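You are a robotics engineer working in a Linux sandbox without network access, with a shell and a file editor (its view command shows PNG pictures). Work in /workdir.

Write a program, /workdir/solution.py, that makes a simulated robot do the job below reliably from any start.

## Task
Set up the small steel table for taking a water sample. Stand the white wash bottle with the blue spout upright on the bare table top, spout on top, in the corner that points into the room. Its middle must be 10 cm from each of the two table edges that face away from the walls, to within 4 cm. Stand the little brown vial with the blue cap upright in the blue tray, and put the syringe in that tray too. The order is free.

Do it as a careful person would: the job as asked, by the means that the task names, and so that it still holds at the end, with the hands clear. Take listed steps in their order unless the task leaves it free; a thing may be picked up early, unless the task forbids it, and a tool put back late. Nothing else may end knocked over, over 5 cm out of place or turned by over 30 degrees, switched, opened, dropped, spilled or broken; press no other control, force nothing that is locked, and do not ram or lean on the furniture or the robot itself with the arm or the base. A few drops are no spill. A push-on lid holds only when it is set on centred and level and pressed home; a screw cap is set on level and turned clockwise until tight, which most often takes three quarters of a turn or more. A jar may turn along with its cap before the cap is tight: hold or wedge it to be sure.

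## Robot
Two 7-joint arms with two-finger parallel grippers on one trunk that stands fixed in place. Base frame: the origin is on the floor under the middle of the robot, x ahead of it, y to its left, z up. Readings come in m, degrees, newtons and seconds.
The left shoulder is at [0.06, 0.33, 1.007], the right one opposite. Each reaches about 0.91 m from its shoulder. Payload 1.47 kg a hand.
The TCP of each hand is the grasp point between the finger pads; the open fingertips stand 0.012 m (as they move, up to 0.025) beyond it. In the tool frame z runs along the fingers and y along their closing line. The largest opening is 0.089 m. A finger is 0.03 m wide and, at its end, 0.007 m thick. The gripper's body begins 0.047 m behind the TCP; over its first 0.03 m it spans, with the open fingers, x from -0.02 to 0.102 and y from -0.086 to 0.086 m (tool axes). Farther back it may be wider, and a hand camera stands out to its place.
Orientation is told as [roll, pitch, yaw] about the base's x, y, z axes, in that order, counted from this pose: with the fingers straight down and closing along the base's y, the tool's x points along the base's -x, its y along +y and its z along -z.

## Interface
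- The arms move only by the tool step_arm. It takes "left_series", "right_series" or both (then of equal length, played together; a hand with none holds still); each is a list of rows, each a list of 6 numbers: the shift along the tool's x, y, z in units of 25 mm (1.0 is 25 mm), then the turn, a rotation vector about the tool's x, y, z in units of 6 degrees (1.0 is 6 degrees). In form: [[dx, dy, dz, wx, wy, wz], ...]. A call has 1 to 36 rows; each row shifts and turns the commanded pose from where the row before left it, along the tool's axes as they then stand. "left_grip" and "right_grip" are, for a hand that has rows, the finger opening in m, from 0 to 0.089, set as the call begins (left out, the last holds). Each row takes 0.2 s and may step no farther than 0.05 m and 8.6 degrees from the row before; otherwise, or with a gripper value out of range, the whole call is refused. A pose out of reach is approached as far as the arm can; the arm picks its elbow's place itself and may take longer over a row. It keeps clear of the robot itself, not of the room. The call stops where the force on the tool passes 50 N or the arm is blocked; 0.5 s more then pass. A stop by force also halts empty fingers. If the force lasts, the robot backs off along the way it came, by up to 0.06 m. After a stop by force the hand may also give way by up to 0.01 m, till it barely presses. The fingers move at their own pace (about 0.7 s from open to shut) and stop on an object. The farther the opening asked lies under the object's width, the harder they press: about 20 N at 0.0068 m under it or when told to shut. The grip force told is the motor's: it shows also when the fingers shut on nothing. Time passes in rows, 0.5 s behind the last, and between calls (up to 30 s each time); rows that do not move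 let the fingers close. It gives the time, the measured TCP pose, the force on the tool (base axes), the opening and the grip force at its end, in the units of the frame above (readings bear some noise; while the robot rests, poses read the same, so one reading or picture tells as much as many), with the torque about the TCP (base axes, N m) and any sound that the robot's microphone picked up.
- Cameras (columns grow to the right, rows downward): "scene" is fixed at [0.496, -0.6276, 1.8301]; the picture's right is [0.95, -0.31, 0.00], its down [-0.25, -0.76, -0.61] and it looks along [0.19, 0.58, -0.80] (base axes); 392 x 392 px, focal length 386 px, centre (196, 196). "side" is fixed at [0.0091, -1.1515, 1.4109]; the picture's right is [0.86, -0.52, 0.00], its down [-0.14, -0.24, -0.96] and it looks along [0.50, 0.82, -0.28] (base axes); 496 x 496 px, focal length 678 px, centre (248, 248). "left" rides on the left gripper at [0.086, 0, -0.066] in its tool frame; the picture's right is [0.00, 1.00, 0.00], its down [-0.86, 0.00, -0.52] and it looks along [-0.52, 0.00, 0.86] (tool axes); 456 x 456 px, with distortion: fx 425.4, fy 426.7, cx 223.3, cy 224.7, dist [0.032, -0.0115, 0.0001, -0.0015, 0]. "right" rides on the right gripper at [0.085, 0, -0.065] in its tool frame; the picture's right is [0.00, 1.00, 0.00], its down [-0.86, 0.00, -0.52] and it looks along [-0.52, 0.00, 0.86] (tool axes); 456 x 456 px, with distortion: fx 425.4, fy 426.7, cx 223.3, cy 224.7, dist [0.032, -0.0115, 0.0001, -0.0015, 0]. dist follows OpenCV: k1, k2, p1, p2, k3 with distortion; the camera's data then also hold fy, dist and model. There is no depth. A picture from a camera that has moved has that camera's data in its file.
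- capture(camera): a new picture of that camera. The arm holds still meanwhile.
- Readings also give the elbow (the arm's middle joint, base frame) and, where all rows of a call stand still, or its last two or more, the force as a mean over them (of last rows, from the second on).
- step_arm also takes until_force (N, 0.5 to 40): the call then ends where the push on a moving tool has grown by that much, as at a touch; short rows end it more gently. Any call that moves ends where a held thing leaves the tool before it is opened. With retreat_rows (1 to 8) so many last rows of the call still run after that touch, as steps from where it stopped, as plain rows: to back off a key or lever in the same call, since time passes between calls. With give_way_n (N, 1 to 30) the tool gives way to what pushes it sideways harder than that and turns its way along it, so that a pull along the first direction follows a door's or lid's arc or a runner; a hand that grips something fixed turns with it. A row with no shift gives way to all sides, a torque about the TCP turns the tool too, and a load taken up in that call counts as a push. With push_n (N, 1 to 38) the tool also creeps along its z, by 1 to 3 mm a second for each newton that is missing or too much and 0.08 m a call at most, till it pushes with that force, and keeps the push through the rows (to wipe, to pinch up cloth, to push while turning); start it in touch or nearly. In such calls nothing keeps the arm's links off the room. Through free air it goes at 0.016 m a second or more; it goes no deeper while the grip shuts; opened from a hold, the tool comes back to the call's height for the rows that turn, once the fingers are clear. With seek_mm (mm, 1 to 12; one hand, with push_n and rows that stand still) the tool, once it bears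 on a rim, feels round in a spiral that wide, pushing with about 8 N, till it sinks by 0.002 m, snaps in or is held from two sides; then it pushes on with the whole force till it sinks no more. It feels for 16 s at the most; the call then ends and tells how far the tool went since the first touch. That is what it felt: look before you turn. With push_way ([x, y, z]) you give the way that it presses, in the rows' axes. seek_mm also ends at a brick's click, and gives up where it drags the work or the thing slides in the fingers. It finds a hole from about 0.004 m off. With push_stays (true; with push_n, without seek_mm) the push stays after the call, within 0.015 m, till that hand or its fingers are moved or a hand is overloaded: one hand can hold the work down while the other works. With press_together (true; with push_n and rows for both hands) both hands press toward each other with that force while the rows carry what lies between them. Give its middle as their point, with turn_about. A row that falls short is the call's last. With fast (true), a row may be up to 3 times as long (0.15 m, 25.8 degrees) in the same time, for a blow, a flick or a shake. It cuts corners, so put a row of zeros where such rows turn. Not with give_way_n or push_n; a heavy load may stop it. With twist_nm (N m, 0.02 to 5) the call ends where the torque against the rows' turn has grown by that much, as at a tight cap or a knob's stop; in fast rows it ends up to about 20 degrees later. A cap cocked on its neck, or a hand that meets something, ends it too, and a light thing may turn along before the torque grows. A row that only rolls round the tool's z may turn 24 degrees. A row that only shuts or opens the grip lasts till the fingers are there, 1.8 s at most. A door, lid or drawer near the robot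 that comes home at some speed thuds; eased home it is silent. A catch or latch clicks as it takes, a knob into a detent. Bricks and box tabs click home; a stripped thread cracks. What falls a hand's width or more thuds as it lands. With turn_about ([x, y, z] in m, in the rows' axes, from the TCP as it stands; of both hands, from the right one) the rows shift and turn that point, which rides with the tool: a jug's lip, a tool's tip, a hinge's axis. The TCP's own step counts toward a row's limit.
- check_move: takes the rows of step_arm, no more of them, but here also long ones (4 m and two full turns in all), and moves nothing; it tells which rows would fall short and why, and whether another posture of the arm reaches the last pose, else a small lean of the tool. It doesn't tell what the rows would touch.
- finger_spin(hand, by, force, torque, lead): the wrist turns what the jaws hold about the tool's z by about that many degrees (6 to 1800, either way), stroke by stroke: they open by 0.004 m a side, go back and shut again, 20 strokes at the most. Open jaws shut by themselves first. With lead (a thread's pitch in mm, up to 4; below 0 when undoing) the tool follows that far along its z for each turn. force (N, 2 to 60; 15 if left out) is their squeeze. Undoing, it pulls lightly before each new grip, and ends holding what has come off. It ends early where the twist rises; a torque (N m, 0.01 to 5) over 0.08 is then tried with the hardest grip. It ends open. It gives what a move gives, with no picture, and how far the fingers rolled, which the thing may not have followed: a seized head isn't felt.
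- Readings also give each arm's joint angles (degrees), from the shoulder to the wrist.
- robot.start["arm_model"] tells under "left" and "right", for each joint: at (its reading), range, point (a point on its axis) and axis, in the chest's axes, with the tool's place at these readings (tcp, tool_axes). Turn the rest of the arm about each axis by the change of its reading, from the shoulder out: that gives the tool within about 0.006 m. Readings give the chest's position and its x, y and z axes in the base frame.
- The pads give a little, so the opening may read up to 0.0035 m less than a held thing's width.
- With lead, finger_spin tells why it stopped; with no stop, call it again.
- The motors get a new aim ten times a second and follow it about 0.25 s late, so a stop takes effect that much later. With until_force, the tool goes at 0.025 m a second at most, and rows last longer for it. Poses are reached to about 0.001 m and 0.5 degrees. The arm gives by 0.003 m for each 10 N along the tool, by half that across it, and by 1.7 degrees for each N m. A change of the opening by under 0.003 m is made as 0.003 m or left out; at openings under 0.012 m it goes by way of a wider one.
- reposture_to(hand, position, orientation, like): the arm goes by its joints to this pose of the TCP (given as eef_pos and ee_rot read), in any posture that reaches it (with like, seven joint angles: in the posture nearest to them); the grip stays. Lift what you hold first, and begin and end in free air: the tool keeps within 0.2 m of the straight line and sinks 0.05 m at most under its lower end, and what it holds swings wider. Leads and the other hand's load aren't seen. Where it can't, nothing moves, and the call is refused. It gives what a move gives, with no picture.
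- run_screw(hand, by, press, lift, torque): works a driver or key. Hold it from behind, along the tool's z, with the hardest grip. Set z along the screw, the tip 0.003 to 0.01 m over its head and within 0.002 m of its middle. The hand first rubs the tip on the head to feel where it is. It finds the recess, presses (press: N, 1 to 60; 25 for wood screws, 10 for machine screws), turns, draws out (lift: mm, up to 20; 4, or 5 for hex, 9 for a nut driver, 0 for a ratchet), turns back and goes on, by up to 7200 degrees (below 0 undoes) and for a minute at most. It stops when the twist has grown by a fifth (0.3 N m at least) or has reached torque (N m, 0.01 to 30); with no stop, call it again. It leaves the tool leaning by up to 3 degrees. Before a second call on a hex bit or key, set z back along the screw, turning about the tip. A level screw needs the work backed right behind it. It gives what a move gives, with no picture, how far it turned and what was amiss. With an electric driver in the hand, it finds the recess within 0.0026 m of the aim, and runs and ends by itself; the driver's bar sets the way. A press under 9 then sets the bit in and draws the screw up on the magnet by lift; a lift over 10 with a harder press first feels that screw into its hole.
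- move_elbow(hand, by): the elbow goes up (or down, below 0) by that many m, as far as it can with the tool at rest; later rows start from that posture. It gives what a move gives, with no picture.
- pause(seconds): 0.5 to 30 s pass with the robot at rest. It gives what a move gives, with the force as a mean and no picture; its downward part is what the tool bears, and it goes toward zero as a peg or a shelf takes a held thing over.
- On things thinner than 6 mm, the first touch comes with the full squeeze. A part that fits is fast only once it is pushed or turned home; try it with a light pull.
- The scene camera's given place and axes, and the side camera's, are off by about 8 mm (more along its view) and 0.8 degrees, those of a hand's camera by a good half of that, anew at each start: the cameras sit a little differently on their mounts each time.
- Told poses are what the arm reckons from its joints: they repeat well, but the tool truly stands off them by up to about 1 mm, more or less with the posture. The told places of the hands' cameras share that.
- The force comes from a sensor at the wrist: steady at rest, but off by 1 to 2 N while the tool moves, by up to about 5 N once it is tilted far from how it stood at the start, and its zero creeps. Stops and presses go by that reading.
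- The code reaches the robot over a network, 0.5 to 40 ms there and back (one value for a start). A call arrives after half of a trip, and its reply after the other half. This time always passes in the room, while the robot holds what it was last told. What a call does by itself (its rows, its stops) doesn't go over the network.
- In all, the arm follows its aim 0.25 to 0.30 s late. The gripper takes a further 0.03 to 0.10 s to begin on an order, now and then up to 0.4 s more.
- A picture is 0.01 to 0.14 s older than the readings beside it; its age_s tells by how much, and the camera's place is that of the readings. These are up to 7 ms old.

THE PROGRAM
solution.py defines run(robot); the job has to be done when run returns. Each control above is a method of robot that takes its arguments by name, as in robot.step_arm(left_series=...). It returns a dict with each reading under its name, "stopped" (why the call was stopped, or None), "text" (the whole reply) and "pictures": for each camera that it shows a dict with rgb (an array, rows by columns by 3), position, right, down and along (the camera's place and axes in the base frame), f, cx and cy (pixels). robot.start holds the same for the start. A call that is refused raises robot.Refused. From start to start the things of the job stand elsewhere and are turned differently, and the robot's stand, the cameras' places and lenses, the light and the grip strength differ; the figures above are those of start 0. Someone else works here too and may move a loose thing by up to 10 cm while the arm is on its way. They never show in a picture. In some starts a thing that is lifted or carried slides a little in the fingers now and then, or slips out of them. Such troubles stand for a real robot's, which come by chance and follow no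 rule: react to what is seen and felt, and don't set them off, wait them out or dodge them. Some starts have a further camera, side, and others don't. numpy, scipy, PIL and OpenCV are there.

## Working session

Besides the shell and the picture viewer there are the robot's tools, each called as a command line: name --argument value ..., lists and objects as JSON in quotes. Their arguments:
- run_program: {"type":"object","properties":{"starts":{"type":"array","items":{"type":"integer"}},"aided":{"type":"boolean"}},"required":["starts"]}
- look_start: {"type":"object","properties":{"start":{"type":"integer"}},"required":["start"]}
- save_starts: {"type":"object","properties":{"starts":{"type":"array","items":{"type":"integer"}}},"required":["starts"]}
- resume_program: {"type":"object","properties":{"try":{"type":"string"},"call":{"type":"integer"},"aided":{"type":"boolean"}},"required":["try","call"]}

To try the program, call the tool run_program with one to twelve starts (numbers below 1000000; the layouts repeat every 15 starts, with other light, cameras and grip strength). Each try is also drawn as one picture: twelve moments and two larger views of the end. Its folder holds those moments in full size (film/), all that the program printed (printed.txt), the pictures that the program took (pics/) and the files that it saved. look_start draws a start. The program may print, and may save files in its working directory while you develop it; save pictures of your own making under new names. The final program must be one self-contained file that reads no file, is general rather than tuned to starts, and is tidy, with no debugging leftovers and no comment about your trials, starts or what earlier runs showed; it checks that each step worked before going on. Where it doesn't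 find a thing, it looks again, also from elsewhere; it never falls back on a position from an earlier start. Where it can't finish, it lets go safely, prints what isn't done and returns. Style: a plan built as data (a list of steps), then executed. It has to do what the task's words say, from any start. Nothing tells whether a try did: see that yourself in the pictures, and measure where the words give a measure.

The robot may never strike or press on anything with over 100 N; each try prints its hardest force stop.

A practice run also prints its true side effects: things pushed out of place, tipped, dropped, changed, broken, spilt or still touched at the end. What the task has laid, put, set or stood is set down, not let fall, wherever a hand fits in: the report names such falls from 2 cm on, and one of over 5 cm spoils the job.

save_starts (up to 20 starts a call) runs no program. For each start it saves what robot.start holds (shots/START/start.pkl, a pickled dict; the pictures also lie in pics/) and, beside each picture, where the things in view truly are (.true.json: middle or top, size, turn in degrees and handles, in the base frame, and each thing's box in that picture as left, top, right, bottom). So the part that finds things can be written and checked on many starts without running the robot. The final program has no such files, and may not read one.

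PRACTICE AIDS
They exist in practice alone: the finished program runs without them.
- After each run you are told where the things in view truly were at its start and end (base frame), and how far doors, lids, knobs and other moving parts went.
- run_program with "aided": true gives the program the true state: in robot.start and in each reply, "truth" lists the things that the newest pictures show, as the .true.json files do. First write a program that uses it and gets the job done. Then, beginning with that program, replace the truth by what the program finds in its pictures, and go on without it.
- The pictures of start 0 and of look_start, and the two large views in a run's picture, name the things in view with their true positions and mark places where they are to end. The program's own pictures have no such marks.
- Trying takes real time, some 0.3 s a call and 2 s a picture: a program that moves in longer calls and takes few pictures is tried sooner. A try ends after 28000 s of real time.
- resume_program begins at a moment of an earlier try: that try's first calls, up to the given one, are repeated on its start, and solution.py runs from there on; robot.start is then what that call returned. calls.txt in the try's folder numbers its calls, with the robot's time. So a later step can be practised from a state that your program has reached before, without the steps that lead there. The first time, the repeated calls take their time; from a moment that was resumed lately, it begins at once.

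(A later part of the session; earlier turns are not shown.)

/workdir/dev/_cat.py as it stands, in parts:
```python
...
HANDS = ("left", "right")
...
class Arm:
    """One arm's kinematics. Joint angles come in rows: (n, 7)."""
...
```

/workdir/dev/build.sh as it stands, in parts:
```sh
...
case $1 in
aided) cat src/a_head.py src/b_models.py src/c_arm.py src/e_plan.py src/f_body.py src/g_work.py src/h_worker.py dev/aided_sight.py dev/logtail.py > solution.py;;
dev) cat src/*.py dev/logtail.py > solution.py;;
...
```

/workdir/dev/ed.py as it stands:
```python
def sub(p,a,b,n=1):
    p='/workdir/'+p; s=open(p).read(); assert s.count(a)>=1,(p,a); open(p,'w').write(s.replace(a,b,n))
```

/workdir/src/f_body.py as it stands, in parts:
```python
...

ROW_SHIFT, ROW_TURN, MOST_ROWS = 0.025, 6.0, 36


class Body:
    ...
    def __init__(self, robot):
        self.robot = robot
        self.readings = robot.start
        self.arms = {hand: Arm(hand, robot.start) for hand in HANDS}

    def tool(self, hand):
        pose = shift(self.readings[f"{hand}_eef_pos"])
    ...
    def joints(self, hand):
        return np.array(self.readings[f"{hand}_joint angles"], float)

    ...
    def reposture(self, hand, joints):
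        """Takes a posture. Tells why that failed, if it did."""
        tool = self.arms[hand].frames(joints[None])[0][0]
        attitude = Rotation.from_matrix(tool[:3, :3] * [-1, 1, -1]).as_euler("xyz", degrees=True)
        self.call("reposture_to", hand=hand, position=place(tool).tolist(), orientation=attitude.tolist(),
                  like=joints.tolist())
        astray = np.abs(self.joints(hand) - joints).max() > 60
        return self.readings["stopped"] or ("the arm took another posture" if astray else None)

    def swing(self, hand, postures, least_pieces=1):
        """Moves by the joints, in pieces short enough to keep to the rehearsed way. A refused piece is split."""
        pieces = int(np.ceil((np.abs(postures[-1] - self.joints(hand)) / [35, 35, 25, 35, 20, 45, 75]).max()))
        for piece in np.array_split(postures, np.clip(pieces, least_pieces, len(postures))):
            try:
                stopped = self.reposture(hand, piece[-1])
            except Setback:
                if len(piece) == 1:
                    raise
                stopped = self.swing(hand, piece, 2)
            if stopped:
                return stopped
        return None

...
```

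```bash
cd /workdir && python3 - <<'EOF'
import sys; sys.path.insert(0,'dev')
from ed import sub
sub('src/f_body.py','''ROW_SHIFT, ROW_TURN, MOST_ROWS = 0.025, 6.0, 36
''','''ROW_SHIFT, ROW_TURN, MOST_ROWS = 0.025, 6.0, 36
STRIDES = np.array([35, 22, 25, 25, 20, 45, 75])    # how far each joint may turn in one change of posture
''')
sub('src/f_body.py','''        self.arms = {hand: Arm(hand, robot.start) for hand in HANDS}
''','''        self.arms = {hand: Arm(hand, robot.start) for hand in HANDS}
        self.strides = STRIDES
''')
sub('src/f_body.py','''        """Takes a posture. Tells why that failed, if it did."""''','''        """Takes a posture. Tells why that failed, if it did. Once an arm goes astray, the strides get shorter."""''')
sub('src/f_body.py','''        astray = np.abs(self.joints(hand) - joints).max() > 60
        return self.readings["stopped"] or ("the arm took another posture" if astray else None)
''','''        if not self.readings["stopped"] and np.abs(self.joints(hand) - joints).max() > 60:
            self.strides = np.maximum(0.6 * self.strides, 8)
            return "the arm took another posture"
        return self.readings["stopped"]
''')
sub('src/f_body.py','''/ [35, 35, 25, 35, 20, 45, 75]).max()))''','''/ self.strides).max()))''')
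EOF
dev/build.sh dev; cat src/b_models.py src/d_sight.py
```

```text
# ------------------------------------------------------------------------------------------------
# The shapes of the furniture and the things
# ------------------------------------------------------------------------------------------------

# The table's frame lies in the middle of its top: x along the long side towards one wall, y towards
# the other. So the corner that points into the room is the one at -x, -y.
TABLE_HEIGHT = 0.85
TABLE_HALF = np.array([0.35, 0.28, 0.0])
TABLE_TOP = box((-0.35, -0.28, -0.04), (0.35, 0.28, 0.0))
POSTS = grid((-0.35, 0.35), (-0.28, 0.28), [0.0])
HOLES = grid(np.linspace(-0.265, 0.265, 18), np.linspace(-0.21, 0.21, 15), [0.0])
HOLE_RADIUS, HOLE_PITCH = 0.01, 0.0306
ROOM = [box((-2.0, 0.37, -1.0), (1.0, 1.0, 2.0)),           # back wall
        box((0.51, -2.0, -1.0), (1.0, 1.0, 2.0)),           # side wall
        box((-2.0, 0.075, -0.02), (-0.485, 0.4, 0.56)),     # water polisher
        box((-2.0, 0.05, 0.03), (-0.54, 0.1, 0.37)),        # its gauge and button
        box((-2.0, 0.03, 0.03), (-0.63, 0.1, 0.37)),        # its valve, switch and handle
        box((-2.0, 0.2, -1.0), (-0.485, 0.4, 2.0))]         # its pipes
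MAST = rod((-0.07, 0, 0.7), (-0.07, 0, 2.0), 0.04)          # the robot's own, in the base frame
AIRSPACE = box((-0.35, -0.28, 0.0), (0.35, 0.28, 0.24))     # where anything on the table may be
BOTTLE_SPOT = np.array([0.10, 0.10, 0.0]) - TABLE_HALF

TRAY_HALF = np.array([0.15, 0.10, 0.0])
TRAY_FLOOR = 0.004

# A grip: where along a thing's axis it is taken, its width there, and how much worse it is than the best.
Grip = namedtuple("Grip", "along width cost", defaults=[0.0])
# A way to carry: the heights over the table that the thing's foot may keep, and how much worse it is than the best.
Lift = namedtuple("Lift", "heights cost", defaults=[0.0])
LOW = 0.025
ANY_HEIGHT = (LOW, 0.06, 0.1, 0.12, 0.16, 0.26)


@dataclass
class Shape:
    """A thing's parts in its own frame, whose z runs along the thing from its foot."""
    parts: list
    size: float = 0.0              # along z
    girth: float = 0.0             # the height of its axis when it lies
    standing_grips: tuple = ()
    lying_grips: tuple = ()
    slide: float = 0.025           # how far it can slide down in the fingers and still be held
    lifts: tuple = (Lift(ANY_HEIGHT),)

    @cached_property
    def balls(self):
        """Small balls just under the thing's surface."""
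        centres = []
        for part in self.parts:
            inner = np.maximum(part.half - 0.004, 0)
            if part.cylinder:
                around, along = grid(np.arange(0, 360, 45), span(-part.half[2], part.half[2], 0.012)).T
                points = turn(Z, around)[:, :3, 0] * inner + along[:, None] * Z
            else:
                points = grid(*(span(-half, half, 0.015) for half in inner))
            centres.append(apply(part.pose, points))
        return np.insert(np.unique(np.concatenate(centres).round(4), axis=0), 3, 0.004, axis=1)


GLASSES_SIDE = np.array([(0.0, 0.077, 0.043), (0.038, 0.0715, 0.043), (0.064, 0.056, 0.043), (0.074, 0.033, 0.043),
                         (0.067, -0.037, 0.041), (0.06, -0.073, 0.003)])
GLASSES_FRAME = np.r_[GLASSES_SIDE[:0:-1] * [-1, 1, 1], GLASSES_SIDE]
SPOUT = [(0, 0, 0.168), (0, 0, 0.215), (0.007, 0, 0.2235), (0.041, 0, 0.2225)]
# Held low on its body and carried low, the bottle stays upright between the pads even if it slides.
BOTTLE_GRIPS = (Grip(0.085, 0.0705), Grip(0.097, 0.0705, 0.7), Grip(0.11, 0.0705, 2.4), Grip(0.17, 0.046, 4.0))
BOTTLE_LIFTS = (Lift([LOW]), Lift(ANY_HEIGHT, 4.0))

SHAPES = {
    "tray": Shape([box((-0.15, -0.1, 0), (-0.143, 0.1, 0.07)), box((0.143, -0.1, 0), (0.15, 0.1, 0.07)),
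                   box((-0.15, -0.1, 0), (0.15, -0.093, 0.07)), box((-0.15, 0.093, 0), (0.15, 0.1, 0.07))]),
    "bottle": Shape([drum(0.148, 0.169, 0.023, "blue"), *tube(SPOUT, 0.0037, "blue"), drum(0.0, 0.124, 0.0357, "white"),
                     drum(0.124, 0.138, 0.032), drum(0.138, 0.148, 0.022)],
                    0.23, 0.036, BOTTLE_GRIPS, BOTTLE_GRIPS[:2], 0.05, BOTTLE_LIFTS),
    "glasses": Shape([*tube(GLASSES_FRAME[5::-1], 0.0028, "black"), *tube(GLASSES_FRAME[5:], 0.0028, "black"),
                      *tube(GLASSES_FRAME[2:-2] * [1, 1, 0.5], 0.006)]),
    "syringe": Shape([drum(0.0005, 0.0075, 0.0113, "blue"), drum(0.012, 0.092, 0.0075, "white"),
                      box((-0.0105, -0.016, 0.092), (0.0105, 0.016, 0.095), "white"),
                      drum(0.095, 0.118, 0.0037, "white"),
                      box((-0.0085, -0.0085, 0.118), (0.0085, 0.0085, 0.12), "white")],
                     0.12, 0.011, (), (Grip(0.056, 0.016), Grip(0.04, 0.016, 0.1), Grip(0.07, 0.016, 0.2))),
    "vial": Shape([drum(0.046, 0.058, 0.0139, "blue"), drum(0.001, 0.046, 0.0123, "brown")],
                  0.06, 0.013, (Grip(0.045, 0.027),), (Grip(0.042, 0.027),)),
}


def standing(spot, yaw):
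    return shift(spot) @ turn(Z, yaw)


def lying(name, spot, yaw):
    """The pose of a thing that lies with its middle over a spot and its axis at a heading."""
    shape = SHAPES[name]
    return standing(spot, yaw) @ shift(shape.girth * Z) @ turn(Y, 90) @ shift(-shape.size / 2 * Z)


def is_upright(pose):
    return pose[2, 2] > 0.9


def middle(name, pose):
    return apply(pose, [SHAPES[name].size / 2 * Z])[..., 0, :]


def ends(name, pose):
    return apply(pose, [0 * Z, SHAPES[name].size * Z])


def room_around(name, poses, solids):
    balls = SHAPES[name].balls
    return clearance(apply(poses, balls[:, :3]), balls[:, 3], solids)


class World:
    """Where the table and the things on it were last seen."""

    def __init__(self):
        self.table = None
        self.things = {}

    def in_tray(self, points, inset=0.0):
        if "tray" not in self.things:
            return np.zeros(len(points), bool)
        local = apply(np.linalg.inv(self.things["tray"]), points)
        return (np.abs(local[..., :2]) < TRAY_HALF[:2] - inset).all(-1)

    def ground(self, points):
        """The height of the surface under points."""
        return TABLE_HEIGHT + TRAY_FLOOR * self.in_tray(points)

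    def surfaces(self):
        solids = [TABLE_TOP.at(self.table, 0.001)]
        if "tray" in self.things:
            solids.append(box(-TRAY_HALF, TRAY_HALF + TRAY_FLOOR * Z).at(self.things["tray"], 0.001))
        return solids

    def fixtures(self):
        posts = [rod(post - 0.8 * Z, post + 0.025 * Z, 0.023).at(self.table, 0.005) for post in POSTS]
        return posts + [solid.at(self.table, 0.012) for solid in ROOM] + [MAST]

    def solids_of(self, name, margin=0.005):
        return [part.at(self.things[name], margin) for part in SHAPES[name].parts]

    def obstacles(self, without=None):
        return self.fixtures() + [s for name in self.things if name != without for s in self.solids_of(name)]


# ------------------------------------------------------------------------------------------------
# Seeing
# ------------------------------------------------------------------------------------------------

COLOURS = ("blue", "white", "brown", "black", "tray")
SET_OFF = np.array([0.3, 0.0, 0.0, 0.7, 0.8])       # how much it tells against an edge if the colour goes on beyond it
SHARP, SOFT = 0, 1

# Points on edges, each with its piece of the edge as a vector, a point just inside and one just outside the shape,
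# its colour, and the pose that it belongs to.
Outline = namedtuple("Outline", "points tangents inner outer colour owner")


def ramp(values, low, high):
    return np.clip((values - low) / (high - low), 0, 1)


def blur(image, width):
    return cv2.GaussianBlur(image, (0, 0), width)


def edge_directions(image, scale, faint=0.022):
    """The way that edges run, as cosine and sine of the doubled angle: so a jumble cancels out."""
    smooth = blur(image, 0.8 * scale)
    across, down = (cv2.Sobel(smooth, cv2.CV_32F, *way, scale=scale / 8) for way in ((1, 0), (0, 1)))
    xx, xy, yy = (across ** 2).sum(-1), (across * down).sum(-1), (down ** 2).sum(-1)
    return np.dstack([yy - xx, -2 * xy]) / (xx + yy + faint ** 2)[..., None]


def edges_of(part):
    """The edges of a box, or of a cylinder taken as a prism: the vectors of an outline and both faces' normals."""
    count = 4 if not part.cylinder else 16 if part.half[0] > 0.005 else 8
    normals = turn(Z, np.arange(count) * 360 / count)[:, :3, 0]
    ring = turn(Z, (np.arange(count) + 0.5) * 360 / count)[:, :3, 0] * part.half * (1 if part.cylinder else 2 ** 0.5)
    up, step = part.half[2] * Z, max(part.half.max() / 8, 0.004)
    rows = []
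    for i in range(count):
        for start, end, face in ((ring[i] - up, ring[i] + up, normals[(i + 1) % count]),
                                 (ring[i - 1] + up, ring[i] + up, Z), (ring[i - 1] - up, ring[i] - up, -Z)):
            pieces = int(np.ceil(length(end - start) / step))
            for point in start + (np.arange(pieces)[:, None] + 0.5) / pieces * (end - start):
                inward = point * np.minimum(0.45, 0.008 / part.half)
                rows.append((point, (end - start) / pieces, point - inward, point + 1.5 * inward, normals[i], face))
    return np.array(rows) @ part.pose[:3, :3].T + np.outer([1, 0, 1, 1, 0, 0], place(part.pose))


class Look:
    """How a shape shows in pictures."""

    def __init__(self, parts, step, turn_step, whole_turn=360, has_nose=False):
        self.parts, self.step, self.has_nose = parts, step, has_nose
        self.turns = np.arange(0, whole_turn, turn_step)
        self.colours = np.array([COLOURS.index(part.colour) if part.colour else -1 for part in parts])
        edges = {i: edges_of(part) for i, part in enumerate(parts) if part.colour}
        self.edges = np.concatenate(list(edges.values()))
        self.part = np.concatenate([np.full(len(rows), i) for i, rows in edges.items()])

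    def outline(self, eyes):
        """The outlines as seen from eyes (n, 3) in the shape's frame, without what its own parts hide."""
        points, faces = self.edges[:, 0], self.edges[:, 4:]
        fronts = np.einsum("ni,kfi->nkf", eyes, faces) > (points[:, None] * faces).sum(-1)
        owner, index = np.nonzero(fronts[..., 0] != fronts[..., 1])
        for i, part in enumerate(self.parts):
            alike = self.colours[self.part[index]] == self.colours[i]
            met = part.hit(eyes[owner], self.edges[index, np.where(alike, 0, 2)] - eyes[owner])
            shows = (self.part[index] == i) | (met > np.where(alike, 9, 1))
            owner, index = owner[shows], index[shows]
        return Outline(*np.swapaxes(self.edges[index, :4], 0, 1), self.colours[self.part[index]], owner)

    def marks(self):
        """The parts by which the shape is first looked for: the first one of each colour."""
        return [i for i, colour in enumerate(self.colours) if colour >= 0 and colour not in self.colours[:i]]

    def probes(self):
        """A few points inside the coloured parts, and their colours."""
        chosen = np.linspace(0, len(self.edges) - 1, 16).astype(int)
        return self.edges[chosen, 2], self.colours[self.part[chosen]]


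# With the steps in place and in turn by which each is searched for.
LOOKS = {"tray": Look([box((-0.15, -0.099, 0.002), (0.15, 0.099, 0.067), "tray")], 0.008, 4, whole_turn=180),
         "bottle": Look(SHAPES["bottle"].parts, 0.005, 4, has_nose=True),
         "glasses": Look(SHAPES["glasses"].parts[:10], 0.003, 3),
         "syringe": Look(SHAPES["syringe"].parts, 0.004, 4),
         "vial": Look(SHAPES["vial"].parts, 0.004, 8)}


class View:
    """A picture as maps of colours and edge directions, with the pose of the camera that took it."""

    def __init__(self, picture):
        self.focal = np.array([picture["f"], picture.get("fy", picture["f"])])
        self.centre = np.array([picture["cx"], picture["cy"]])
        self.size = picture["rgb"].shape[1::-1]
        self.pose = shift(picture["position"])
        self.pose[:3, :3] = Rotation.from_matrix(np.c_[picture["right"], picture["down"], picture["along"]]).as_matrix()
        lens = np.r_[np.c_[np.diag(self.focal), self.centre], [Z]]
        straight = cv2.initUndistortRectifyMap(lens, np.array(picture.get("dist", np.zeros(5)), float), None, lens,
                                               self.size, cv2.CV_32FC1)
        rgb = cv2.remap(picture["rgb"].astype(np.float32), *straight, cv2.INTER_LINEAR, None, cv2.BORDER_REPLICATE)
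        self.rgb = rgb = blur(rgb, 0.6) / rgb.max(-1).mean()
        level = rgb.max(-1)
        blue = ramp((rgb[..., 2] - rgb[..., 0]) / (rgb[..., 2] + rgb[..., 0] + 0.15), 0.12, 0.3)
        black = (1 - blue) * ramp(level, 0.8, 0.55)
        label = 0.7 * (1 - blue) * ramp(level, 0.5, 1.1)
        self.colours = np.stack([blue * ramp(level, 0.1, 0.7), (1 - blue) * ramp(level, 0.75, 1.15),
                                 np.maximum(black, label), black, blue])
        self.depth = np.full(level.shape, 9, np.float32)        # of whatever is known to stand in the way
        self.known_directions = {}

    def directions(self, scale):
        """The picture's edge directions at a scale, sharp and soft."""
        if scale not in self.known_directions:
            sharp = edge_directions(self.rgb, scale)
            self.known_directions[scale] = sharp, 1.4 * blur(sharp, 2.5 * scale)
        return self.known_directions[scale]

    def to_camera(self, points):
        return (points - place(self.pose)) @ self.pose[:3, :3]

    def pixels(self, points):
        """Where points, given in the camera's axes, show."""
        return points[..., :2] / np.maximum(points[..., 2:], 1e-3) * self.focal + self.centre

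    def locate(self, points):
        """The rows and columns of points in the camera's axes, and whether they can be seen."""
        pixels = self.pixels(points) + 0.5
        column, row = (np.clip(pixels[..., i], 1, self.size[i] - 2).astype(int) for i in (0, 1))
        within = (np.abs(pixels[..., 0] - column) < 1) & (np.abs(pixels[..., 1] - row) < 1) & (points[..., 2] > 0.03)
        return row, column, within & (points[..., 2] < self.depth[row, column] + 0.004)

    def evidence(self, outline, poses, focus):
        """For each pose and colour, the length of outline in view, and how much of it the picture bears out."""
        poses = np.linalg.inv(self.pose) @ poses
        vectors = np.stack(outline[:4], 1) @ np.swapaxes(poses[outline.owner, :3, :3], 1, 2)
        points, inner, outer = (vectors[:, i] + place(poses)[outline.owner] for i in (0, 2, 3))
        across, down = (self.pixels(points + vectors[:, 1] / 2) - self.pixels(points - vectors[:, 1] / 2)).T
        squared = across ** 2 + down ** 2 + 1e-9
        row, column, seen = self.locate(points)
        scale = 4 - int(np.searchsorted([0.125, 0.2, 0.36], np.median(points[seen, 2]) if seen.any() else 1))
        cosine, sine = self.directions(scale)[focus][row, column].T
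        agreement = (cosine * (across ** 2 - down ** 2) + sine * 2 * across * down) / squared
        inside, outside = (self.colours[(outline.colour, *self.locate(where)[:2])] for where in (inner, outer))
        weights = np.sqrt(squared) * seen / scale
        borne = weights * inside * (1 - SET_OFF[outline.colour] * outside) * (0.2 + 0.8 * agreement)
        slots = outline.owner * len(COLOURS) + outline.colour
        return np.stack([np.bincount(slots, values, len(poses) * len(COLOURS)).reshape(len(poses), -1)
                         for values in (weights, borne)])


def likeness(evidence):
    """From 0 to 1, how well every colour of a shape is borne out; what is barely seen stays doubtful."""
    seen, borne = evidence
    shares = np.clip((borne + 0.2 * 15) / (seen + 15), 0.02, 2)
    weights = np.sqrt(seen) + 1e-6
    return np.exp((weights * np.log(shares)).sum(-1) / weights.sum(-1))


def evidence_for(name, poses, views, focus=SHARP):
    inverse = np.linalg.inv(poses)
    return sum((view.evidence(LOOKS[name].outline(apply(inverse, [place(view.pose)])[:, 0]), poses, focus)
                for view in views), np.zeros((2, len(poses), len(COLOURS))))


def glance(views, points, colours):
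    """How well points (..., 3) show the colours that they should have, in the views that see them."""
    total, count = 0.0, 0.01
    for view in views:
        row, column, seen = view.locate(view.to_camera(points))
        total, count = total + seen * view.colours[colours, row, column], count + seen
    return total / count


def has_lost_colour(name, pose, view):
    """Whether most of what a view shows of a thing's place has other colours than the thing."""
    look = LOOKS[name]
    row, column, seen = view.locate(view.to_camera(apply(pose, look.edges[:, 2])))
    return seen.sum() > 10 and view.colours[look.colours[look.part], row, column][seen].mean() < 0.5


def showing(views, name, pose):
    """The views in which some of a thing at this pose can be seen."""
    return [view for view in views if view.locate(view.to_camera(apply(pose, LOOKS[name].edges[::3, 0])))[2].any()]


def spun(name, pose, views):
    """The pose turned about its own axis till most of its outline is borne out; as it is, if in doubt."""
    poses = pose @ turn(Z, np.arange(0, 360, 6))
    seen, borne = evidence_for(name, poses, views, SOFT).sum(-1)
    return poses[np.argmax(borne - 0.3 * seen + 2.0 * (np.arange(len(poses)) == 0))]


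def refine(name, pose, views):
    """The best fit near a pose on level ground, and its likeness."""
    look, views = LOOKS[name], showing(views, name, pose)
    points = look.edges[:, 0]
    reach = np.ptp(apply(pose, points)[:, :2], axis=0).max() / 2
    pivot = 0 * Z if is_upright(pose) else points.mean(0)
    moves = grid((0, -1, 1), (0, -1, 1), (0, -1, 1) if reach > 0.02 else [0])
    for size, focus in ((0.002, SOFT), (0.001, SHARP), (0.0005, SHARP)):
        if look.has_nose and size > 0.0005:
            pose = spun(name, pose, views)
        for _ in range(8):
            centre = apply(pose, [pivot])[0]
            poses = shift(centre + size * moves * [1, 1, 0]) @ turn(Z, np.degrees(size / reach) * moves[:, 2])
            poses = poses @ shift(-centre) @ pose
            fits = likeness(evidence_for(name, poses, views, focus))
            pose = poses[np.argmax(fits)]
            if np.argmax(fits) == 0:
                break
    return pose, fits.max()


def search(name, views, spots, part, solids):
    """The best fit of a thing, standing or lying, clear of the solids and with this part over one of the spots."""
    look, shape = LOOKS[name], SHAPES[name]
    stances = [(np.eye(4), [0] if shape.standing_grips else look.turns)]
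    if shape.lying_grips:
        stances = stances[:bool(shape.standing_grips)] + [(lying(name, 0 * Z, 0), look.turns)]
    points, colours = look.probes()
    found = []
    for stance, turns in stances:
        mark = place(stance @ look.parts[part].pose)
        marked = spots[glance(views, spots + mark * Z, look.colours[part]) > 0.5]
        turned = turn(Z, turns) @ shift(-mark * [1, 1, 0]) @ stance
        if not len(marked):
            continue
        rough = np.array([glance(views, marked[:, None] + apply(pose, points), colours).mean(1) for pose in turned])
        best = np.argsort(-rough, axis=None)[:2500 if len(turns) > 1 else None]
        poses = shift(marked[best % len(marked)]) @ turned[best // len(marked)]
        evidence = np.concatenate([evidence_for(name, some, views, SOFT) for some in pieces_of(poses, 500)], 1)
        fits = likeness(evidence) * (evidence[0, :, look.colours[0]] > 10)      # its first mark must be in view
        tips = apply(poses, points[[0, -1]])
        for _ in range(3):
            i = np.argmax(fits)
            if fits[i] > 0.25:
                found.append(refine(name, poses[i], views))
                fits[length(tips - tips[i]).max(1) < 0.015] = 0
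    possible = [(pose, fit) for pose, fit in found if room_around(name, pose, solids) > -0.008]
    return max(possible, key=lambda entry: entry[1], default=(None, 0.0))
```

```bash
cd /workdir && cat src/d_table.py
```

```text
class HandView(View):
    """A view from a hand's camera, which has the hand's own fingers in the way."""

    def __init__(self, picture, hand, tool, opening):
        super().__init__(picture)
        self.hand, self.tool, self.opening, self.told = hand, tool, opening, self.pose

    def hide(self, solids):
        """Notes what the fingers and these solids hide."""
        pixels = np.dstack(np.meshgrid(*(np.arange(1.5, side, 4) for side in self.size)))
        rays = np.insert((pixels - self.centre) / self.focal, 2, 1, -1) @ self.pose[:3, :3].T
        depth = np.minimum.reduce([np.full(rays.shape[:2], 9.0)] + [s.hit(place(self.pose), rays) for s in solids])
        self.depth = cv2.resize(depth.astype(np.float32), self.size, interpolation=cv2.INTER_NEAREST)
        balls = finger_balls(self.opening)
        for centre, radius in zip(self.to_camera(apply(self.tool, balls[:, :3])), balls[:, 3]):
            if centre[2] > max(1.5 * radius, length(centre[:2]) / 2):
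                cv2.circle(self.depth, self.pixels(centre).round().astype(int).tolist(),
                           int(1.15 * self.focal[0] * radius / centre[2] + 8), 0.0, -1)


def holes_in(view, cell=0.002):
    """The middles of the round holes that a view shows at the height of the table top."""
    corner = np.array([0.0, -1.1, TABLE_HEIGHT])
    plane = corner + cell * np.insert(np.dstack(np.meshgrid(np.arange(1.4 / cell), np.arange(2.2 / cell))), 2, 0, -1)
    pixels = view.pixels(view.to_camera(plane)).astype(np.float32)
    directions = edge_directions(cv2.remap(view.rgb, pixels, None, cv2.INTER_LINEAR), 1, 0.015)
    offsets = np.arange(-8, 9) + 1j * np.arange(-8, 9)[:, None]
    ring = np.exp(-(np.abs(offsets) - HOLE_RADIUS / cell) ** 2)
    ring = -ring / ring.sum() * np.exp(2j * np.angle(offsets))
    roundness = cv2.filter2D(directions[..., 0], -1, ring.real) + cv2.filter2D(directions[..., 1], -1, ring.imag)
    highest = cv2.dilate(roundness, cv2.getStructuringElement(cv2.MORPH_ELLIPSE, (25, 25)))
    peaks = np.nonzero((roundness > 0.55) & (roundness == highest))
    down, across = np.gradient(roundness)
    bend = np.minimum(cv2.Laplacian(roundness, -1)[peaks] / 2, -1e-3)
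    return plane[peaks] - cell * np.c_[across[peaks] / bend, down[peaks] / bend, 0 * bend]


def table_around(sightings):
    """The table's pose from the holes that several views show, measured from the rows nearest to the robot."""
    ways, holes = [], []
    for points in sightings:
        first, second = np.nonzero(np.abs(cdist(points, points) - HOLE_PITCH) < 0.003)
        ways += list(heading(points[second] - points[first]))
        holes += list(points[np.bincount(first, minlength=len(points)) >= 2])
    if len(holes) < 20:
        return None
    yaw = np.angle(np.exp(4j * np.radians(ways)).sum(), deg=True) / 4
    yaw += 90 * np.floor((heading(np.mean(holes, 0)) - yaw) / 90)
    low, high = np.sort(apply(turn(Z, -yaw), holes), 0)[[1, -2]]
    return turn(Z, yaw) @ shift(np.maximum(low + HOLES.max(0), (low + high) / 2))


def mount_by_fingers(views):
    """The shift and roll that a hand's camera has on its mount, from where it sees the black fingertips."""
    view = views[-1]
    bright = ramp(np.max([view.rgb.max(-1) for view in views], 0), 0.3, 0.8)
    one = np.linspace(*FINGERTIP_EDGES.swapaxes(0, 1), 8) + [0, view.opening / 2, fingertip(view.opening)]
    points = apply(np.linalg.inv(view.told) @ view.tool, np.stack([one, one * [1, -1, 1]]))
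    along = np.gradient(view.pixels(points), axis=1)
    outward = (along[..., ::-1] * np.reshape([1, -1, -1, 1], (2, 1, 1, 2)) / length(along)[..., None]).reshape(-1, 2)
    coarse, fine = grid(span(-9, 9, 1), span(-9, 9, 1), span(-12, 12, 2), [0]), grid(*[span(-2, 2, 1)] * 4)
    mount = np.eye(4)
    for width, moves in ((8, 0.002 * coarse), (4, 0.001 * fine), (2, 0.0005 * fine), (2, 0.0002 * fine)):
        mounts = mount @ shift(moves[:, :3]) @ turn(Z, 500 * moves[:, 3])
        pixels = view.pixels(apply(np.linalg.inv(mounts), points.reshape(-1, 3)))
        outer, inner = (cv2.remap(blur(bright, width / 2), np.float32(pixels + side * width * outward), None,
                                  cv2.INTER_LINEAR, None, cv2.BORDER_REPLICATE) for side in (1, -1))
        mount = mounts[np.argmax((outer - inner).sum(1))]
    return mount


def settle(table, views, sightings):
    """The table's pose, and each camera's tilt about its fingertips, that bring the holes onto their grid."""
    def unpack(values):
        tilts = {}
        for hand, tilt in zip(HANDS, values[3:].reshape(2, 3)):
            tilts[hand] = shift(FINGERTIPS_SEEN) @ turn(X, tilt[0]) @ turn(Y, tilt[1]) @ turn(Z, tilt[2])
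            tilts[hand] = tilts[hand] @ shift(-FINGERTIPS_SEEN)
        return table @ shift(0.01 * values[:3] * [1, 1, 0]) @ turn(Z, values[2]), tilts

    def misfit(values):
        pose, tilts = unpack(values)
        errors = [0.5 * values[3:] / np.tile([0.5, 0.5, 0.15], 2)]
        for view, points in zip(views, sightings):
            camera = np.linalg.inv(pose) @ view.pose @ tilts[view.hand]
            rays = view.to_camera(points) @ camera[:3, :3].T
            holes = place(camera) - rays * place(camera)[2] / rays[:, 2:]
            errors.append((holes - HOLES[cdist(holes, HOLES).argmin(1)])[:, :2].ravel() / 0.002)
        return np.concatenate(errors)

    rough = least_squares(misfit, np.zeros(9), loss="cauchy", f_scale=4.0)
    return unpack(least_squares(misfit, rough.x, loss="cauchy", f_scale=0.5).x)


SURE, PLAUSIBLE, GONE = 0.55, 0.38, 0.22        # likenesses
IN_PLAIN_VIEW = 45                              # length of outline


class Sight:
    """Keeps the world up to date from pictures."""

    def __init__(self, body, world):
        self.body, self.world = body, world
        self.mounts = {hand: np.eye(4) for hand in HANDS}

    def view(self, hand):
        view = HandView(self.body.picture(hand), hand, self.body.tool(hand), self.body.opening(hand))
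        view.pose = view.told @ self.mounts[hand]
        return view

    def find_table(self, views):
        self.world.table = table_around([holes_in(view) for view in views])
        return self.world.table is not None

    def calibrate(self, views):
        """Finds how the hands' cameras sit on their mounts, and with that the table's true place."""
        for hand in HANDS:
            own = [view for view in views if view.hand == hand]
            self.mounts[hand] = mount_by_fingers(own or [self.view(hand)])
        for view in views:
            view.pose = view.told @ self.mounts[view.hand]
        sightings = [holes_in(view) for view in views]
        table = table_around(sightings)
        if table is None:
            raise NoWay("the table top wasn't seen from above")
        self.world.table, tilts = settle(table, views, sightings)
        for hand in HANDS:
            self.mounts[hand] = self.mounts[hand] @ tilts[hand]
        for view in views:
            view.pose = view.told @ self.mounts[view.hand]

    def screen(self, name, views):
        """Notes in the views what the other things hide, and gives their solids."""
        others = [other for other in self.world.things if other not in (name, "glasses")]
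        solids = [solid for other in others for solid in self.world.solids_of(other, 0.0)]
        for view in views:
            view.hide(solids)
        return solids

    def find(self, name, views, within=np.inf):
        """Looks for a thing where it was, then around that place. Notes the best fit and gives its likeness."""
        world, step = self.world, LOOKS[name].step
        others, last = self.screen(name, views), world.things.get(name)
        pose, fit = (None, 0.0) if last is None else refine(name, last, views)
        if fit < SURE or length(place(pose) - place(last)) > 0.008:
            spots = apply(world.table, grid(*(span(-half, half, step) for half in TABLE_HALF)))
            if last is not None:
                spots = spots[length(spots - place(last)) < within]
            if name != "tray":
                spots[:, 2] = world.ground(spots)
            # A thing's blue part stands out on the steel. Over the blue tray its other colours are tried too,
            # but only where several views can tell them from glare.
            over_tray = world.in_tray(spots, -0.02) & (name != "tray")
            marks = LOOKS[name].marks() if len(views) > 1 else [0]
            found = [search(name, views, spots[~over_tray], 0, others)]
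            found += [search(name, views, spots[over_tray], mark, others) for mark in marks]
            pose, fit = max((pose, fit + 0.03), *found, key=lambda entry: entry[1])
        if fit >= PLAUSIBLE:
            world.things[name] = pose
        return fit

    def shows(self, name, view):
        self.screen(name, [view])
        return evidence_for(name, self.world.things[name][None], [view])[0].sum() > IN_PLAIN_VIEW

    def check_others(self, name, view):
        """Makes sure that the other things in plain view are still where they were."""
        for other, pose in self.world.things.items():
            if other != name and self.shows(other, view):
                pose, fit = refine(other, pose, [view])
                if fit < GONE and has_lost_colour(other, pose, view):
                    raise Setback(f"the {other} isn't where it was")

    def check(self, name, view, leeway):
        """Makes sure that a thing is where it should be, if the view shows that place, and notes just where."""
        if self.shows(name, view):
            before = ends(name, self.world.things[name])
            fit = self.find(name, [view], 0.2)
            if fit < PLAUSIBLE or length(ends(name, self.world.things[name]) - before).max() > leeway:
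                raise Setback(f"the {name} isn't where it should be")
```

run_program --starts '[174,189,161,163,164,165,166,172,177,168]'

```text
start 174: the program ran to its end; ended at 319 s after 173 calls; force stops 0; side effects: none; picture: runs/027_start174/film.png
truly, at the start (base frame, m): sample vial middle [0.347, -0.256, 0.88], turned 80.0 degrees; blue parts tray top [0.555, -0.486, 0.854], turned 99.0 degrees; filter syringe middle [0.75, -0.277, 0.861], turned 130.0 degrees; wash bottle middle [0.27, -0.508, 0.965], turned 172.0 degrees; service table top [0.51, -0.55, 0.85], turned 90.0 degrees; water polisher flush button middle [0.583, 0.02, 1.06], slid to -0.0 (shut 0.0, open 0.003); water polisher power switch middle [0.579, 0.14, 1.06], turned to 90.0 degrees (shut 0.0, open 90.0); water polisher feed valve middle [0.552, 0.12, 0.951], turned to 90.0 degrees (shut 0.0, open 90.0); parts tray middle [0.555, -0.486, 0.885], turned 99.0 degrees
truly, at the end (base frame, m): sample vial middle [0.543, -0.545, 0.884], turned 34.0 degrees; blue parts tray top [0.555, -0.486, 0.854], turned 99.0 degrees; filter syringe middle [0.555, -0.467, 0.865], turned 165.0 degrees; wash bottle middle [0.329, -0.305, 0.965], turned -152.0 degrees; service table top [0.51, -0.55, 0.85], turned 90.0 degrees; water polisher door middle [0.583, 0.336, 1.062], turned to 0.0 degrees (shut 0.0, open 110.0); water polisher power switch middle [0.579, 0.14, 1.06], turned to 90.0 degrees (shut 0.0, open 90.0)
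truly, parts that move: water polisher flush button slides from 0 (shut) to 3 (open) mm: -0 at the start, -0 to -0 on the way, -0 at the end; water polisher power switch turns from 0 (shut) to 90 (open) degrees: 90 at the start, 90 to 90 on the way, 90 at the end; water polisher feed valve turns from 0 (shut) to 90 (open) degrees: 90 at the start, 90 to 90 on the way, 90 at the end; water polisher door turns from 0 (shut) to 110 (open) degrees: 0 at the start, 0 to 0 on the way, 0 at the end
sr vr bl The table is set up.
real 1071

start 189: the program ran to its end; ended at 336 s after 180 calls; force stops 0; side effects: none; picture: runs/027_start189/film.png
truly, at the start (base frame, m): sample vial middle [0.347, -0.256, 0.88], turned 80.0 degrees; blue parts tray top [0.555, -0.486, 0.854], turned 99.0 degrees; filter syringe middle [0.75, -0.277, 0.861], turned 130.0 degrees; wash bottle middle [0.27, -0.508, 0.965], turned 172.0 degrees; service table top [0.51, -0.55, 0.85], turned 90.0 degrees; water polisher flush button middle [0.583, 0.02, 1.06], slid to -0.0 (shut 0.0, open 0.003); water polisher power switch middle [0.579, 0.14, 1.06], turned to 90.0 degrees (shut 0.0, open 90.0); water polisher feed valve middle [0.552, 0.12, 0.951], turned to 90.0 degrees (shut 0.0, open 90.0); parts tray middle [0.555, -0.486, 0.885], turned 99.0 degrees
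truly, at the end (base frame, m): sample vial middle [0.549, -0.548, 0.884], turned 34.0 degrees; blue parts tray top [0.555, -0.486, 0.854], turned 99.0 degrees; filter syringe middle [0.555, -0.465, 0.865], turned 165.0 degrees; wash bottle middle [0.329, -0.303, 0.965], turned -153.0 degrees; service table top [0.51, -0.55, 0.85], turned 90.0 degrees; water polisher door middle [0.583, 0.336, 1.062], turned to 0.0 degrees (shut 0.0, open 110.0); water polisher power switch middle [0.579, 0.14, 1.06], turned to 90.0 degrees (shut 0.0, open 90.0)
truly, parts that move: water polisher flush button slides from 0 (shut) to 3 (open) mm: -0 at the start, -0 to -0 on the way, -0 at the end; water polisher power switch turns from 0 (shut) to 90 (open) degrees: 90 at the start, 90 to 90 on the way, 90 at the end; water polisher feed valve turns from 0 (shut) to 90 (open) degrees: 90 at the start, 90 to 90 on the way, 90 at the end; water polisher door turns from 0 (shut) to 110 (open) degrees: 0 at the start, 0 to 0 on the way, 0 at the end
sr vr bl The table is set up.
real 1129

start 161: the program ran to its end; ended at 263 s after 146 calls; force stops 0; side effects: none; picture: runs/027_start161/film.png
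truly, at the start (base frame, m): sample vial middle [0.469, 0.033, 0.88], turned -40.0 degrees; blue parts tray top [0.783, 0.127, 0.854], turned -152.0 degrees; filter syringe middle [0.669, 0.307, 0.861], turned -92.0 degrees; wash bottle middle [0.847, -0.359, 0.965], turned -111.0 degrees; service table top [0.75, -0.028, 0.85], turned 135.0 degrees; water polisher flush button middle [0.398, 0.426, 1.06], slid to -0.0 (shut 0.0, open 0.003); water polisher feed valve middle [0.305, 0.475, 0.951], turned to 90.0 degrees (shut 0.0, open 90.0)
truly, at the end (base frame, m): sample vial middle [0.71, 0.066, 0.884], turned -56.0 degrees; blue parts tray top [0.783, 0.127, 0.854], turned -152.0 degrees; filter syringe middle [0.753, 0.109, 0.865], turned 165.0 degrees; wash bottle middle [0.452, 0.017, 0.965], turned -75.0 degrees; service table top [0.75, -0.028, 0.85], turned 135.0 degrees; water polisher flush button middle [0.398, 0.426, 1.06], slid to -0.0 (shut 0.0, open 0.003); water polisher feed valve middle [0.305, 0.475, 0.951], turned to 90.0 degrees (shut 0.0, open 90.0)
truly, parts that move: water polisher flush button slides from 0 (shut) to 3 (open) mm: -0 at the start, -0 to -0 on the way, -0 at the end; water polisher feed valve turns from 0 (shut) to 90 (open) degrees: 90 at the start, 90 to 90 on the way, 90 at the end
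sl vr br The table is set up.
real 919

start 163: the program ran to its end; ended at 418 s after 189 calls; force stops 0; side effects: none; picture: runs/027_start163/film.png
truly, at the start (base frame, m): sample vial middle [0.576, -0.004, 0.88], turned -118.0 degrees; blue parts tray top [0.81, 0.132, 0.854], turned -121.0 degrees; filter syringe middle [0.631, 0.287, 0.861], turned 165.0 degrees; wash bottle middle [0.53, -0.134, 0.965], turned -126.0 degrees; service table top [0.75, -0.028, 0.85], turned 135.0 degrees; water polisher power switch middle [0.31, 0.509, 1.06], turned to 90.0 degrees (shut 0.0, open 90.0); water polisher feed valve middle [0.305, 0.475, 0.951], turned to 90.0 degrees (shut 0.0, open 90.0)
truly, at the end (base frame, m): sample vial middle [0.823, 0.15, 0.884], turned 17.0 degrees; blue parts tray top [0.81, 0.131, 0.854], turned -121.0 degrees; filter syringe middle [0.791, 0.098, 0.865], turned 135.0 degrees; wash bottle middle [0.448, 0.019, 0.965], turned -105.0 degrees; service table top [0.75, -0.028, 0.85], turned 135.0 degrees; water polisher power switch middle [0.31, 0.509, 1.06], turned to 90.0 degrees (shut 0.0, open 90.0); water polisher feed valve middle [0.305, 0.475, 0.951], turned to 90.0 degrees (shut 0.0, open 90.0)
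truly, parts that move: water polisher power switch turns from 0 (shut) to 90 (open) degrees: 90 at the start, 90 to 90 on the way, 90 at the end; water polisher feed valve turns from 0 (shut) to 90 (open) degrees: 90 at the start, 90 to 90 on the way, 90 at the end
br sl Trying anew: the syringe can't be taken and carried like that.
sl vl The table is set up.
real 1467

start 164: the program ran to its end; ended at 393 s after 212 calls; force stops 0; side effects: none; picture: runs/027_start164/film.png
truly, at the start (base frame, m): sample vial middle [0.711, -0.077, 0.88], turned 142.0 degrees; blue parts tray top [0.865, 0.041, 0.854], turned 36.0 degrees; filter syringe middle [0.684, 0.257, 0.861], turned 20.0 degrees; wash bottle middle [0.619, -0.086, 0.965], turned 46.0 degrees; service table top [0.785, -0.064, 0.85], turned 135.0 degrees; water polisher flush button middle [0.433, 0.391, 1.06], slid to -0.0 (shut 0.0, open 0.003); water polisher power switch middle [0.346, 0.473, 1.06], turned to 90.0 degrees (shut 0.0, open 90.0); water polisher feed valve middle [0.341, 0.44, 0.951], turned to 90.0 degrees (shut 0.0, open 90.0)
truly, at the end (base frame, m): sample vial middle [0.803, -0.008, 0.884], turned 142.0 degrees; blue parts tray top [0.865, 0.041, 0.854], turned 36.0 degrees; filter syringe middle [0.836, 0.018, 0.865], turned -30.0 degrees; wash bottle middle [0.486, -0.009, 0.965], turned 47.0 degrees; service table top [0.785, -0.064, 0.85], turned 135.0 degrees; water polisher flush button middle [0.433, 0.391, 1.06], slid to -0.0 (shut 0.0, open 0.003); water polisher power switch middle [0.346, 0.473, 1.06], turned to 90.0 degrees (shut 0.0, open 90.0); water polisher feed valve middle [0.341, 0.44, 0.951], turned to 90.0 degrees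 (shut 0.0, open 90.0)
truly, parts that move: water polisher flush button slides from 0 (shut) to 3 (open) mm: -0 at the start, -0 to -0 on the way, -0 at the end; water polisher power switch turns from 0 (shut) to 90 (open) degrees: 90 at the start, 90 to 90 on the way, 90 at the end; water polisher feed valve turns from 0 (shut) to 90 (open) degrees: 90 at the start, 90 to 90 on the way, 90 at the end
br Trying anew: the bottle slid down in the fingers.
bl sl vr The table is set up.
real 1257

start 165: the program ran to its end; ended at 254 s after 150 calls; force stops 0; side effects: none; picture: runs/027_start165/film.png
truly, at the start (base frame, m): sample vial middle [0.616, -0.151, 0.88], turned 45.0 degrees; blue parts tray top [0.816, -0.033, 0.854], turned 48.0 degrees; filter syringe middle [0.575, 0.06, 0.861], turned 74.0 degrees; wash bottle middle [0.645, -0.225, 0.965], turned -37.0 degrees; service table top [0.785, -0.064, 0.85], turned 135.0 degrees
truly, at the end (base frame, m): sample vial middle [0.794, -0.009, 0.884], turned 45.0 degrees; filter syringe middle [0.794, -0.062, 0.865], turned 0.0 degrees; wash bottle middle [0.487, -0.016, 0.965], turned -22.0 degrees; service table top [0.785, -0.064, 0.85], turned 135.0 degrees
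sr vl br The table is set up.
real 867

start 166: the program ran to its end; ended at 582 s after 279 calls; force stops 0; side effects: none; picture: runs/027_start166/film.png
truly, at the start (base frame, m): sample vial middle [0.525, 0.15, 0.88], turned 27.0 degrees; blue parts tray top [0.894, 0.118, 0.854], turned 32.0 degrees; filter syringe middle [0.735, 0.286, 0.861], turned 142.0 degrees; wash bottle middle [0.867, -0.333, 0.965], turned 102.0 degrees; service table top [0.785, 0.007, 0.85], turned 135.0 degrees; water polisher flush button middle [0.433, 0.462, 1.06], slid to -0.0 (shut 0.0, open 0.003); water polisher power switch middle [0.346, 0.544, 1.06], turned to 90.0 degrees (shut 0.0, open 90.0); water polisher feed valve middle [0.341, 0.51, 0.951], turned to 90.0 degrees (shut 0.0, open 90.0)
truly, at the end (base frame, m): sample vial middle [0.799, 0.121, 0.884], turned 116.0 degrees; blue parts tray top [0.894, 0.118, 0.854], turned 32.0 degrees; filter syringe middle [0.888, 0.094, 0.865], turned -179.0 degrees; wash bottle middle [0.481, 0.059, 0.965], turned 147.0 degrees; service table top [0.785, 0.007, 0.85], turned 135.0 degrees; water polisher flush button middle [0.433, 0.462, 1.06], slid to -0.0 (shut 0.0, open 0.003); water polisher power switch middle [0.346, 0.544, 1.06], turned to 90.0 degrees (shut 0.0, open 90.0); water polisher feed valve middle [0.341, 0.51, 0.951], turned to 90.0 degrees (shut 0.0, open 90.0)
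truly, parts that move: water polisher flush button slides from 0 (shut) to 3 (open) mm: -0 at the start, -0 to -0 on the way, -0 at the end; water polisher power switch turns from 0 (shut) to 90 (open) degrees: 90 at the start, 90 to 90 on the way, 90 at the end; water polisher feed valve turns from 0 (shut) to 90 (open) degrees: 90 at the start, 90 to 90 on the way, 90 at the end
br sl Trying anew: the syringe isn't where it should be.
sl Trying anew: the syringe isn't where it should be.
sl sl vl The table is set up.
real 1929

start 172: the program ran to its end; ended at 445 s after 191 calls; force stops 0; side effects: none; picture: runs/027_start172/film.png
truly, at the start (base frame, m): sample vial middle [0.553, -0.191, 0.88], turned -94.0 degrees; blue parts tray top [0.669, -0.02, 0.854], turned -137.0 degrees; filter syringe middle [0.551, 0.179, 0.861], turned 122.0 degrees; wash bottle middle [0.841, -0.172, 0.965], turned -84.0 degrees; service table top [0.75, -0.028, 0.85], turned 135.0 degrees; water polisher flush button middle [0.398, 0.426, 1.06], slid to -0.0 (shut 0.0, open 0.003); water polisher power switch middle [0.31, 0.509, 1.06], turned to 90.0 degrees (shut 0.0, open 90.0); water polisher feed valve middle [0.305, 0.475, 0.951], turned to 90.0 degrees (shut 0.0, open 90.0)
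truly, at the end (base frame, m): sample vial middle [0.611, -0.074, 0.884], turned -94.0 degrees; blue parts tray top [0.669, -0.02, 0.854], turned -137.0 degrees; filter syringe middle [0.671, -0.017, 0.865], turned 150.0 degrees; wash bottle middle [0.45, 0.019, 0.965], turned -58.0 degrees; service table top [0.75, -0.028, 0.85], turned 135.0 degrees; parts tray middle [0.669, -0.02, 0.885], turned -137.0 degrees; water polisher flush button middle [0.398, 0.426, 1.06], slid to -0.0 (shut 0.0, open 0.003); water polisher power switch middle [0.31, 0.509, 1.06], turned to 90.0 degrees (shut 0.0, open 90.0); water polisher feed valve middle [0.305, 0.475, 0.951], turned to 90.0 degrees (shut 0.0, open 90.0)
truly, parts that move: water polisher flush button slides from 0 (shut) to 3 (open) mm: -0 at the start, -0 to -0 on the way, -0 at the end; water polisher power switch turns from 0 (shut) to 90 (open) degrees: 90 at the start, 90 to 90 on the way, 90 at the end; water polisher feed valve turns from 0 (shut) to 90 (open) degrees: 90 at the start, 90 to 90 on the way, 90 at the end
sl Trying anew: the left hand didn't get there: stopped in row 10 (left hand): the held thing left the tool; the commanded pose is now the measured one.
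sl vr br The table is set up.
real 1445

start 177: the program ran to its end; ended at 322 s after 156 calls; force stops 0; side effects: none; picture: runs/027_start177/film.png
truly, at the start (base frame, m): sample vial middle [0.529, 0.165, 0.88], turned 1.0 degrees; blue parts tray top [0.827, 0.115, 0.854], turned 45.0 degrees; filter syringe middle [0.749, 0.369, 0.861], turned 139.0 degrees; wash bottle middle [0.882, -0.21, 0.965], turned -177.0 degrees; service table top [0.785, 0.007, 0.85], turned 135.0 degrees; water polisher flush button middle [0.433, 0.462, 1.06], slid to -0.0 (shut 0.0, open 0.003); water polisher power switch middle [0.346, 0.544, 1.06], turned to 90.0 degrees (shut 0.0, open 90.0); water polisher feed valve middle [0.341, 0.51, 0.951], turned to 90.0 degrees (shut 0.0, open 90.0)
truly, at the end (base frame, m): sample vial middle [0.772, 0.112, 0.884], turned 15.0 degrees; blue parts tray top [0.827, 0.115, 0.854], turned 45.0 degrees; filter syringe middle [0.784, 0.055, 0.865], turned 30.0 degrees; wash bottle middle [0.479, 0.054, 0.965], turned -147.0 degrees; service table top [0.785, 0.007, 0.85], turned 135.0 degrees; water polisher flush button middle [0.433, 0.462, 1.06], slid to -0.0 (shut 0.0, open 0.003); water polisher power switch middle [0.346, 0.544, 1.06], turned to 90.0 degrees (shut 0.0, open 90.0); water polisher feed valve middle [0.341, 0.51, 0.951], turned to 90.0 degrees (shut 0.0, open 90.0)
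truly, parts that move: water polisher flush button slides from 0 (shut) to 3 (open) mm: -0 at the start, -0 to -0 on the way, -0 at the end; water polisher power switch turns from 0 (shut) to 90 (open) degrees: 90 at the start, 90 to 90 on the way, 90 at the end; water polisher feed valve turns from 0 (shut) to 90 (open) degrees: 90 at the start, 90 to 90 on the way, 90 at the end
br sl vl The table is set up.
real 1200

start 168: the program ran to its end; ended at 390 s after 241 calls; force stops 0; side effects: none; picture: runs/027_start168/film.png
truly, at the start (base frame, m): sample vial middle [0.705, -0.166, 0.88], turned 151.0 degrees; blue parts tray top [0.817, 0.099, 0.854], turned -37.0 degrees; filter syringe middle [0.464, -0.05, 0.861], turned -60.0 degrees; wash bottle middle [0.632, -0.251, 0.965], turned 167.0 degrees; service table top [0.75, -0.028, 0.85], turned 135.0 degrees; water polisher flush button middle [0.398, 0.426, 1.06], slid to -0.0 (shut 0.0, open 0.003); water polisher power switch middle [0.31, 0.509, 1.06], turned to 90.0 degrees (shut 0.0, open 90.0); water polisher feed valve middle [0.305, 0.475, 0.951], turned to 90.0 degrees (shut 0.0, open 90.0)
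truly, at the end (base frame, m): sample vial middle [0.854, 0.078, 0.884], turned -165.0 degrees; blue parts tray top [0.817, 0.099, 0.854], turned -37.0 degrees; filter syringe middle [0.79, 0.125, 0.865], turned 30.0 degrees; wash bottle middle [0.444, 0.019, 0.965], turned -151.0 degrees; service table top [0.75, -0.028, 0.85], turned 135.0 degrees; water polisher flush button middle [0.398, 0.426, 1.06], slid to -0.0 (shut 0.0, open 0.003); water polisher power switch middle [0.31, 0.509, 1.06], turned to 90.0 degrees (shut 0.0, open 90.0); water polisher feed valve middle [0.305, 0.475, 0.951], turned to 90.0 degrees (shut 0.0, open 90.0)
truly, parts that move: water polisher flush button slides from 0 (shut) to 3 (open) mm: -0 at the start, -0 to -0 on the way, -0 at the end; water polisher power switch turns from 0 (shut) to 90 (open) degrees: 90 at the start, 90 to 90 on the way, 90 at the end; water polisher feed valve turns from 0 (shut) to 90 (open) degrees: 90 at the start, 90 to 90 on the way, 90 at the end
sl Trying anew: the left hand didn't get there: stopped in row 10 (left hand): the held thing left the tool; the commanded pose is now the measured one.
sl vl br Trying anew: the bottle slid down in the fingers.
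br The table is set up.
real 1240
```

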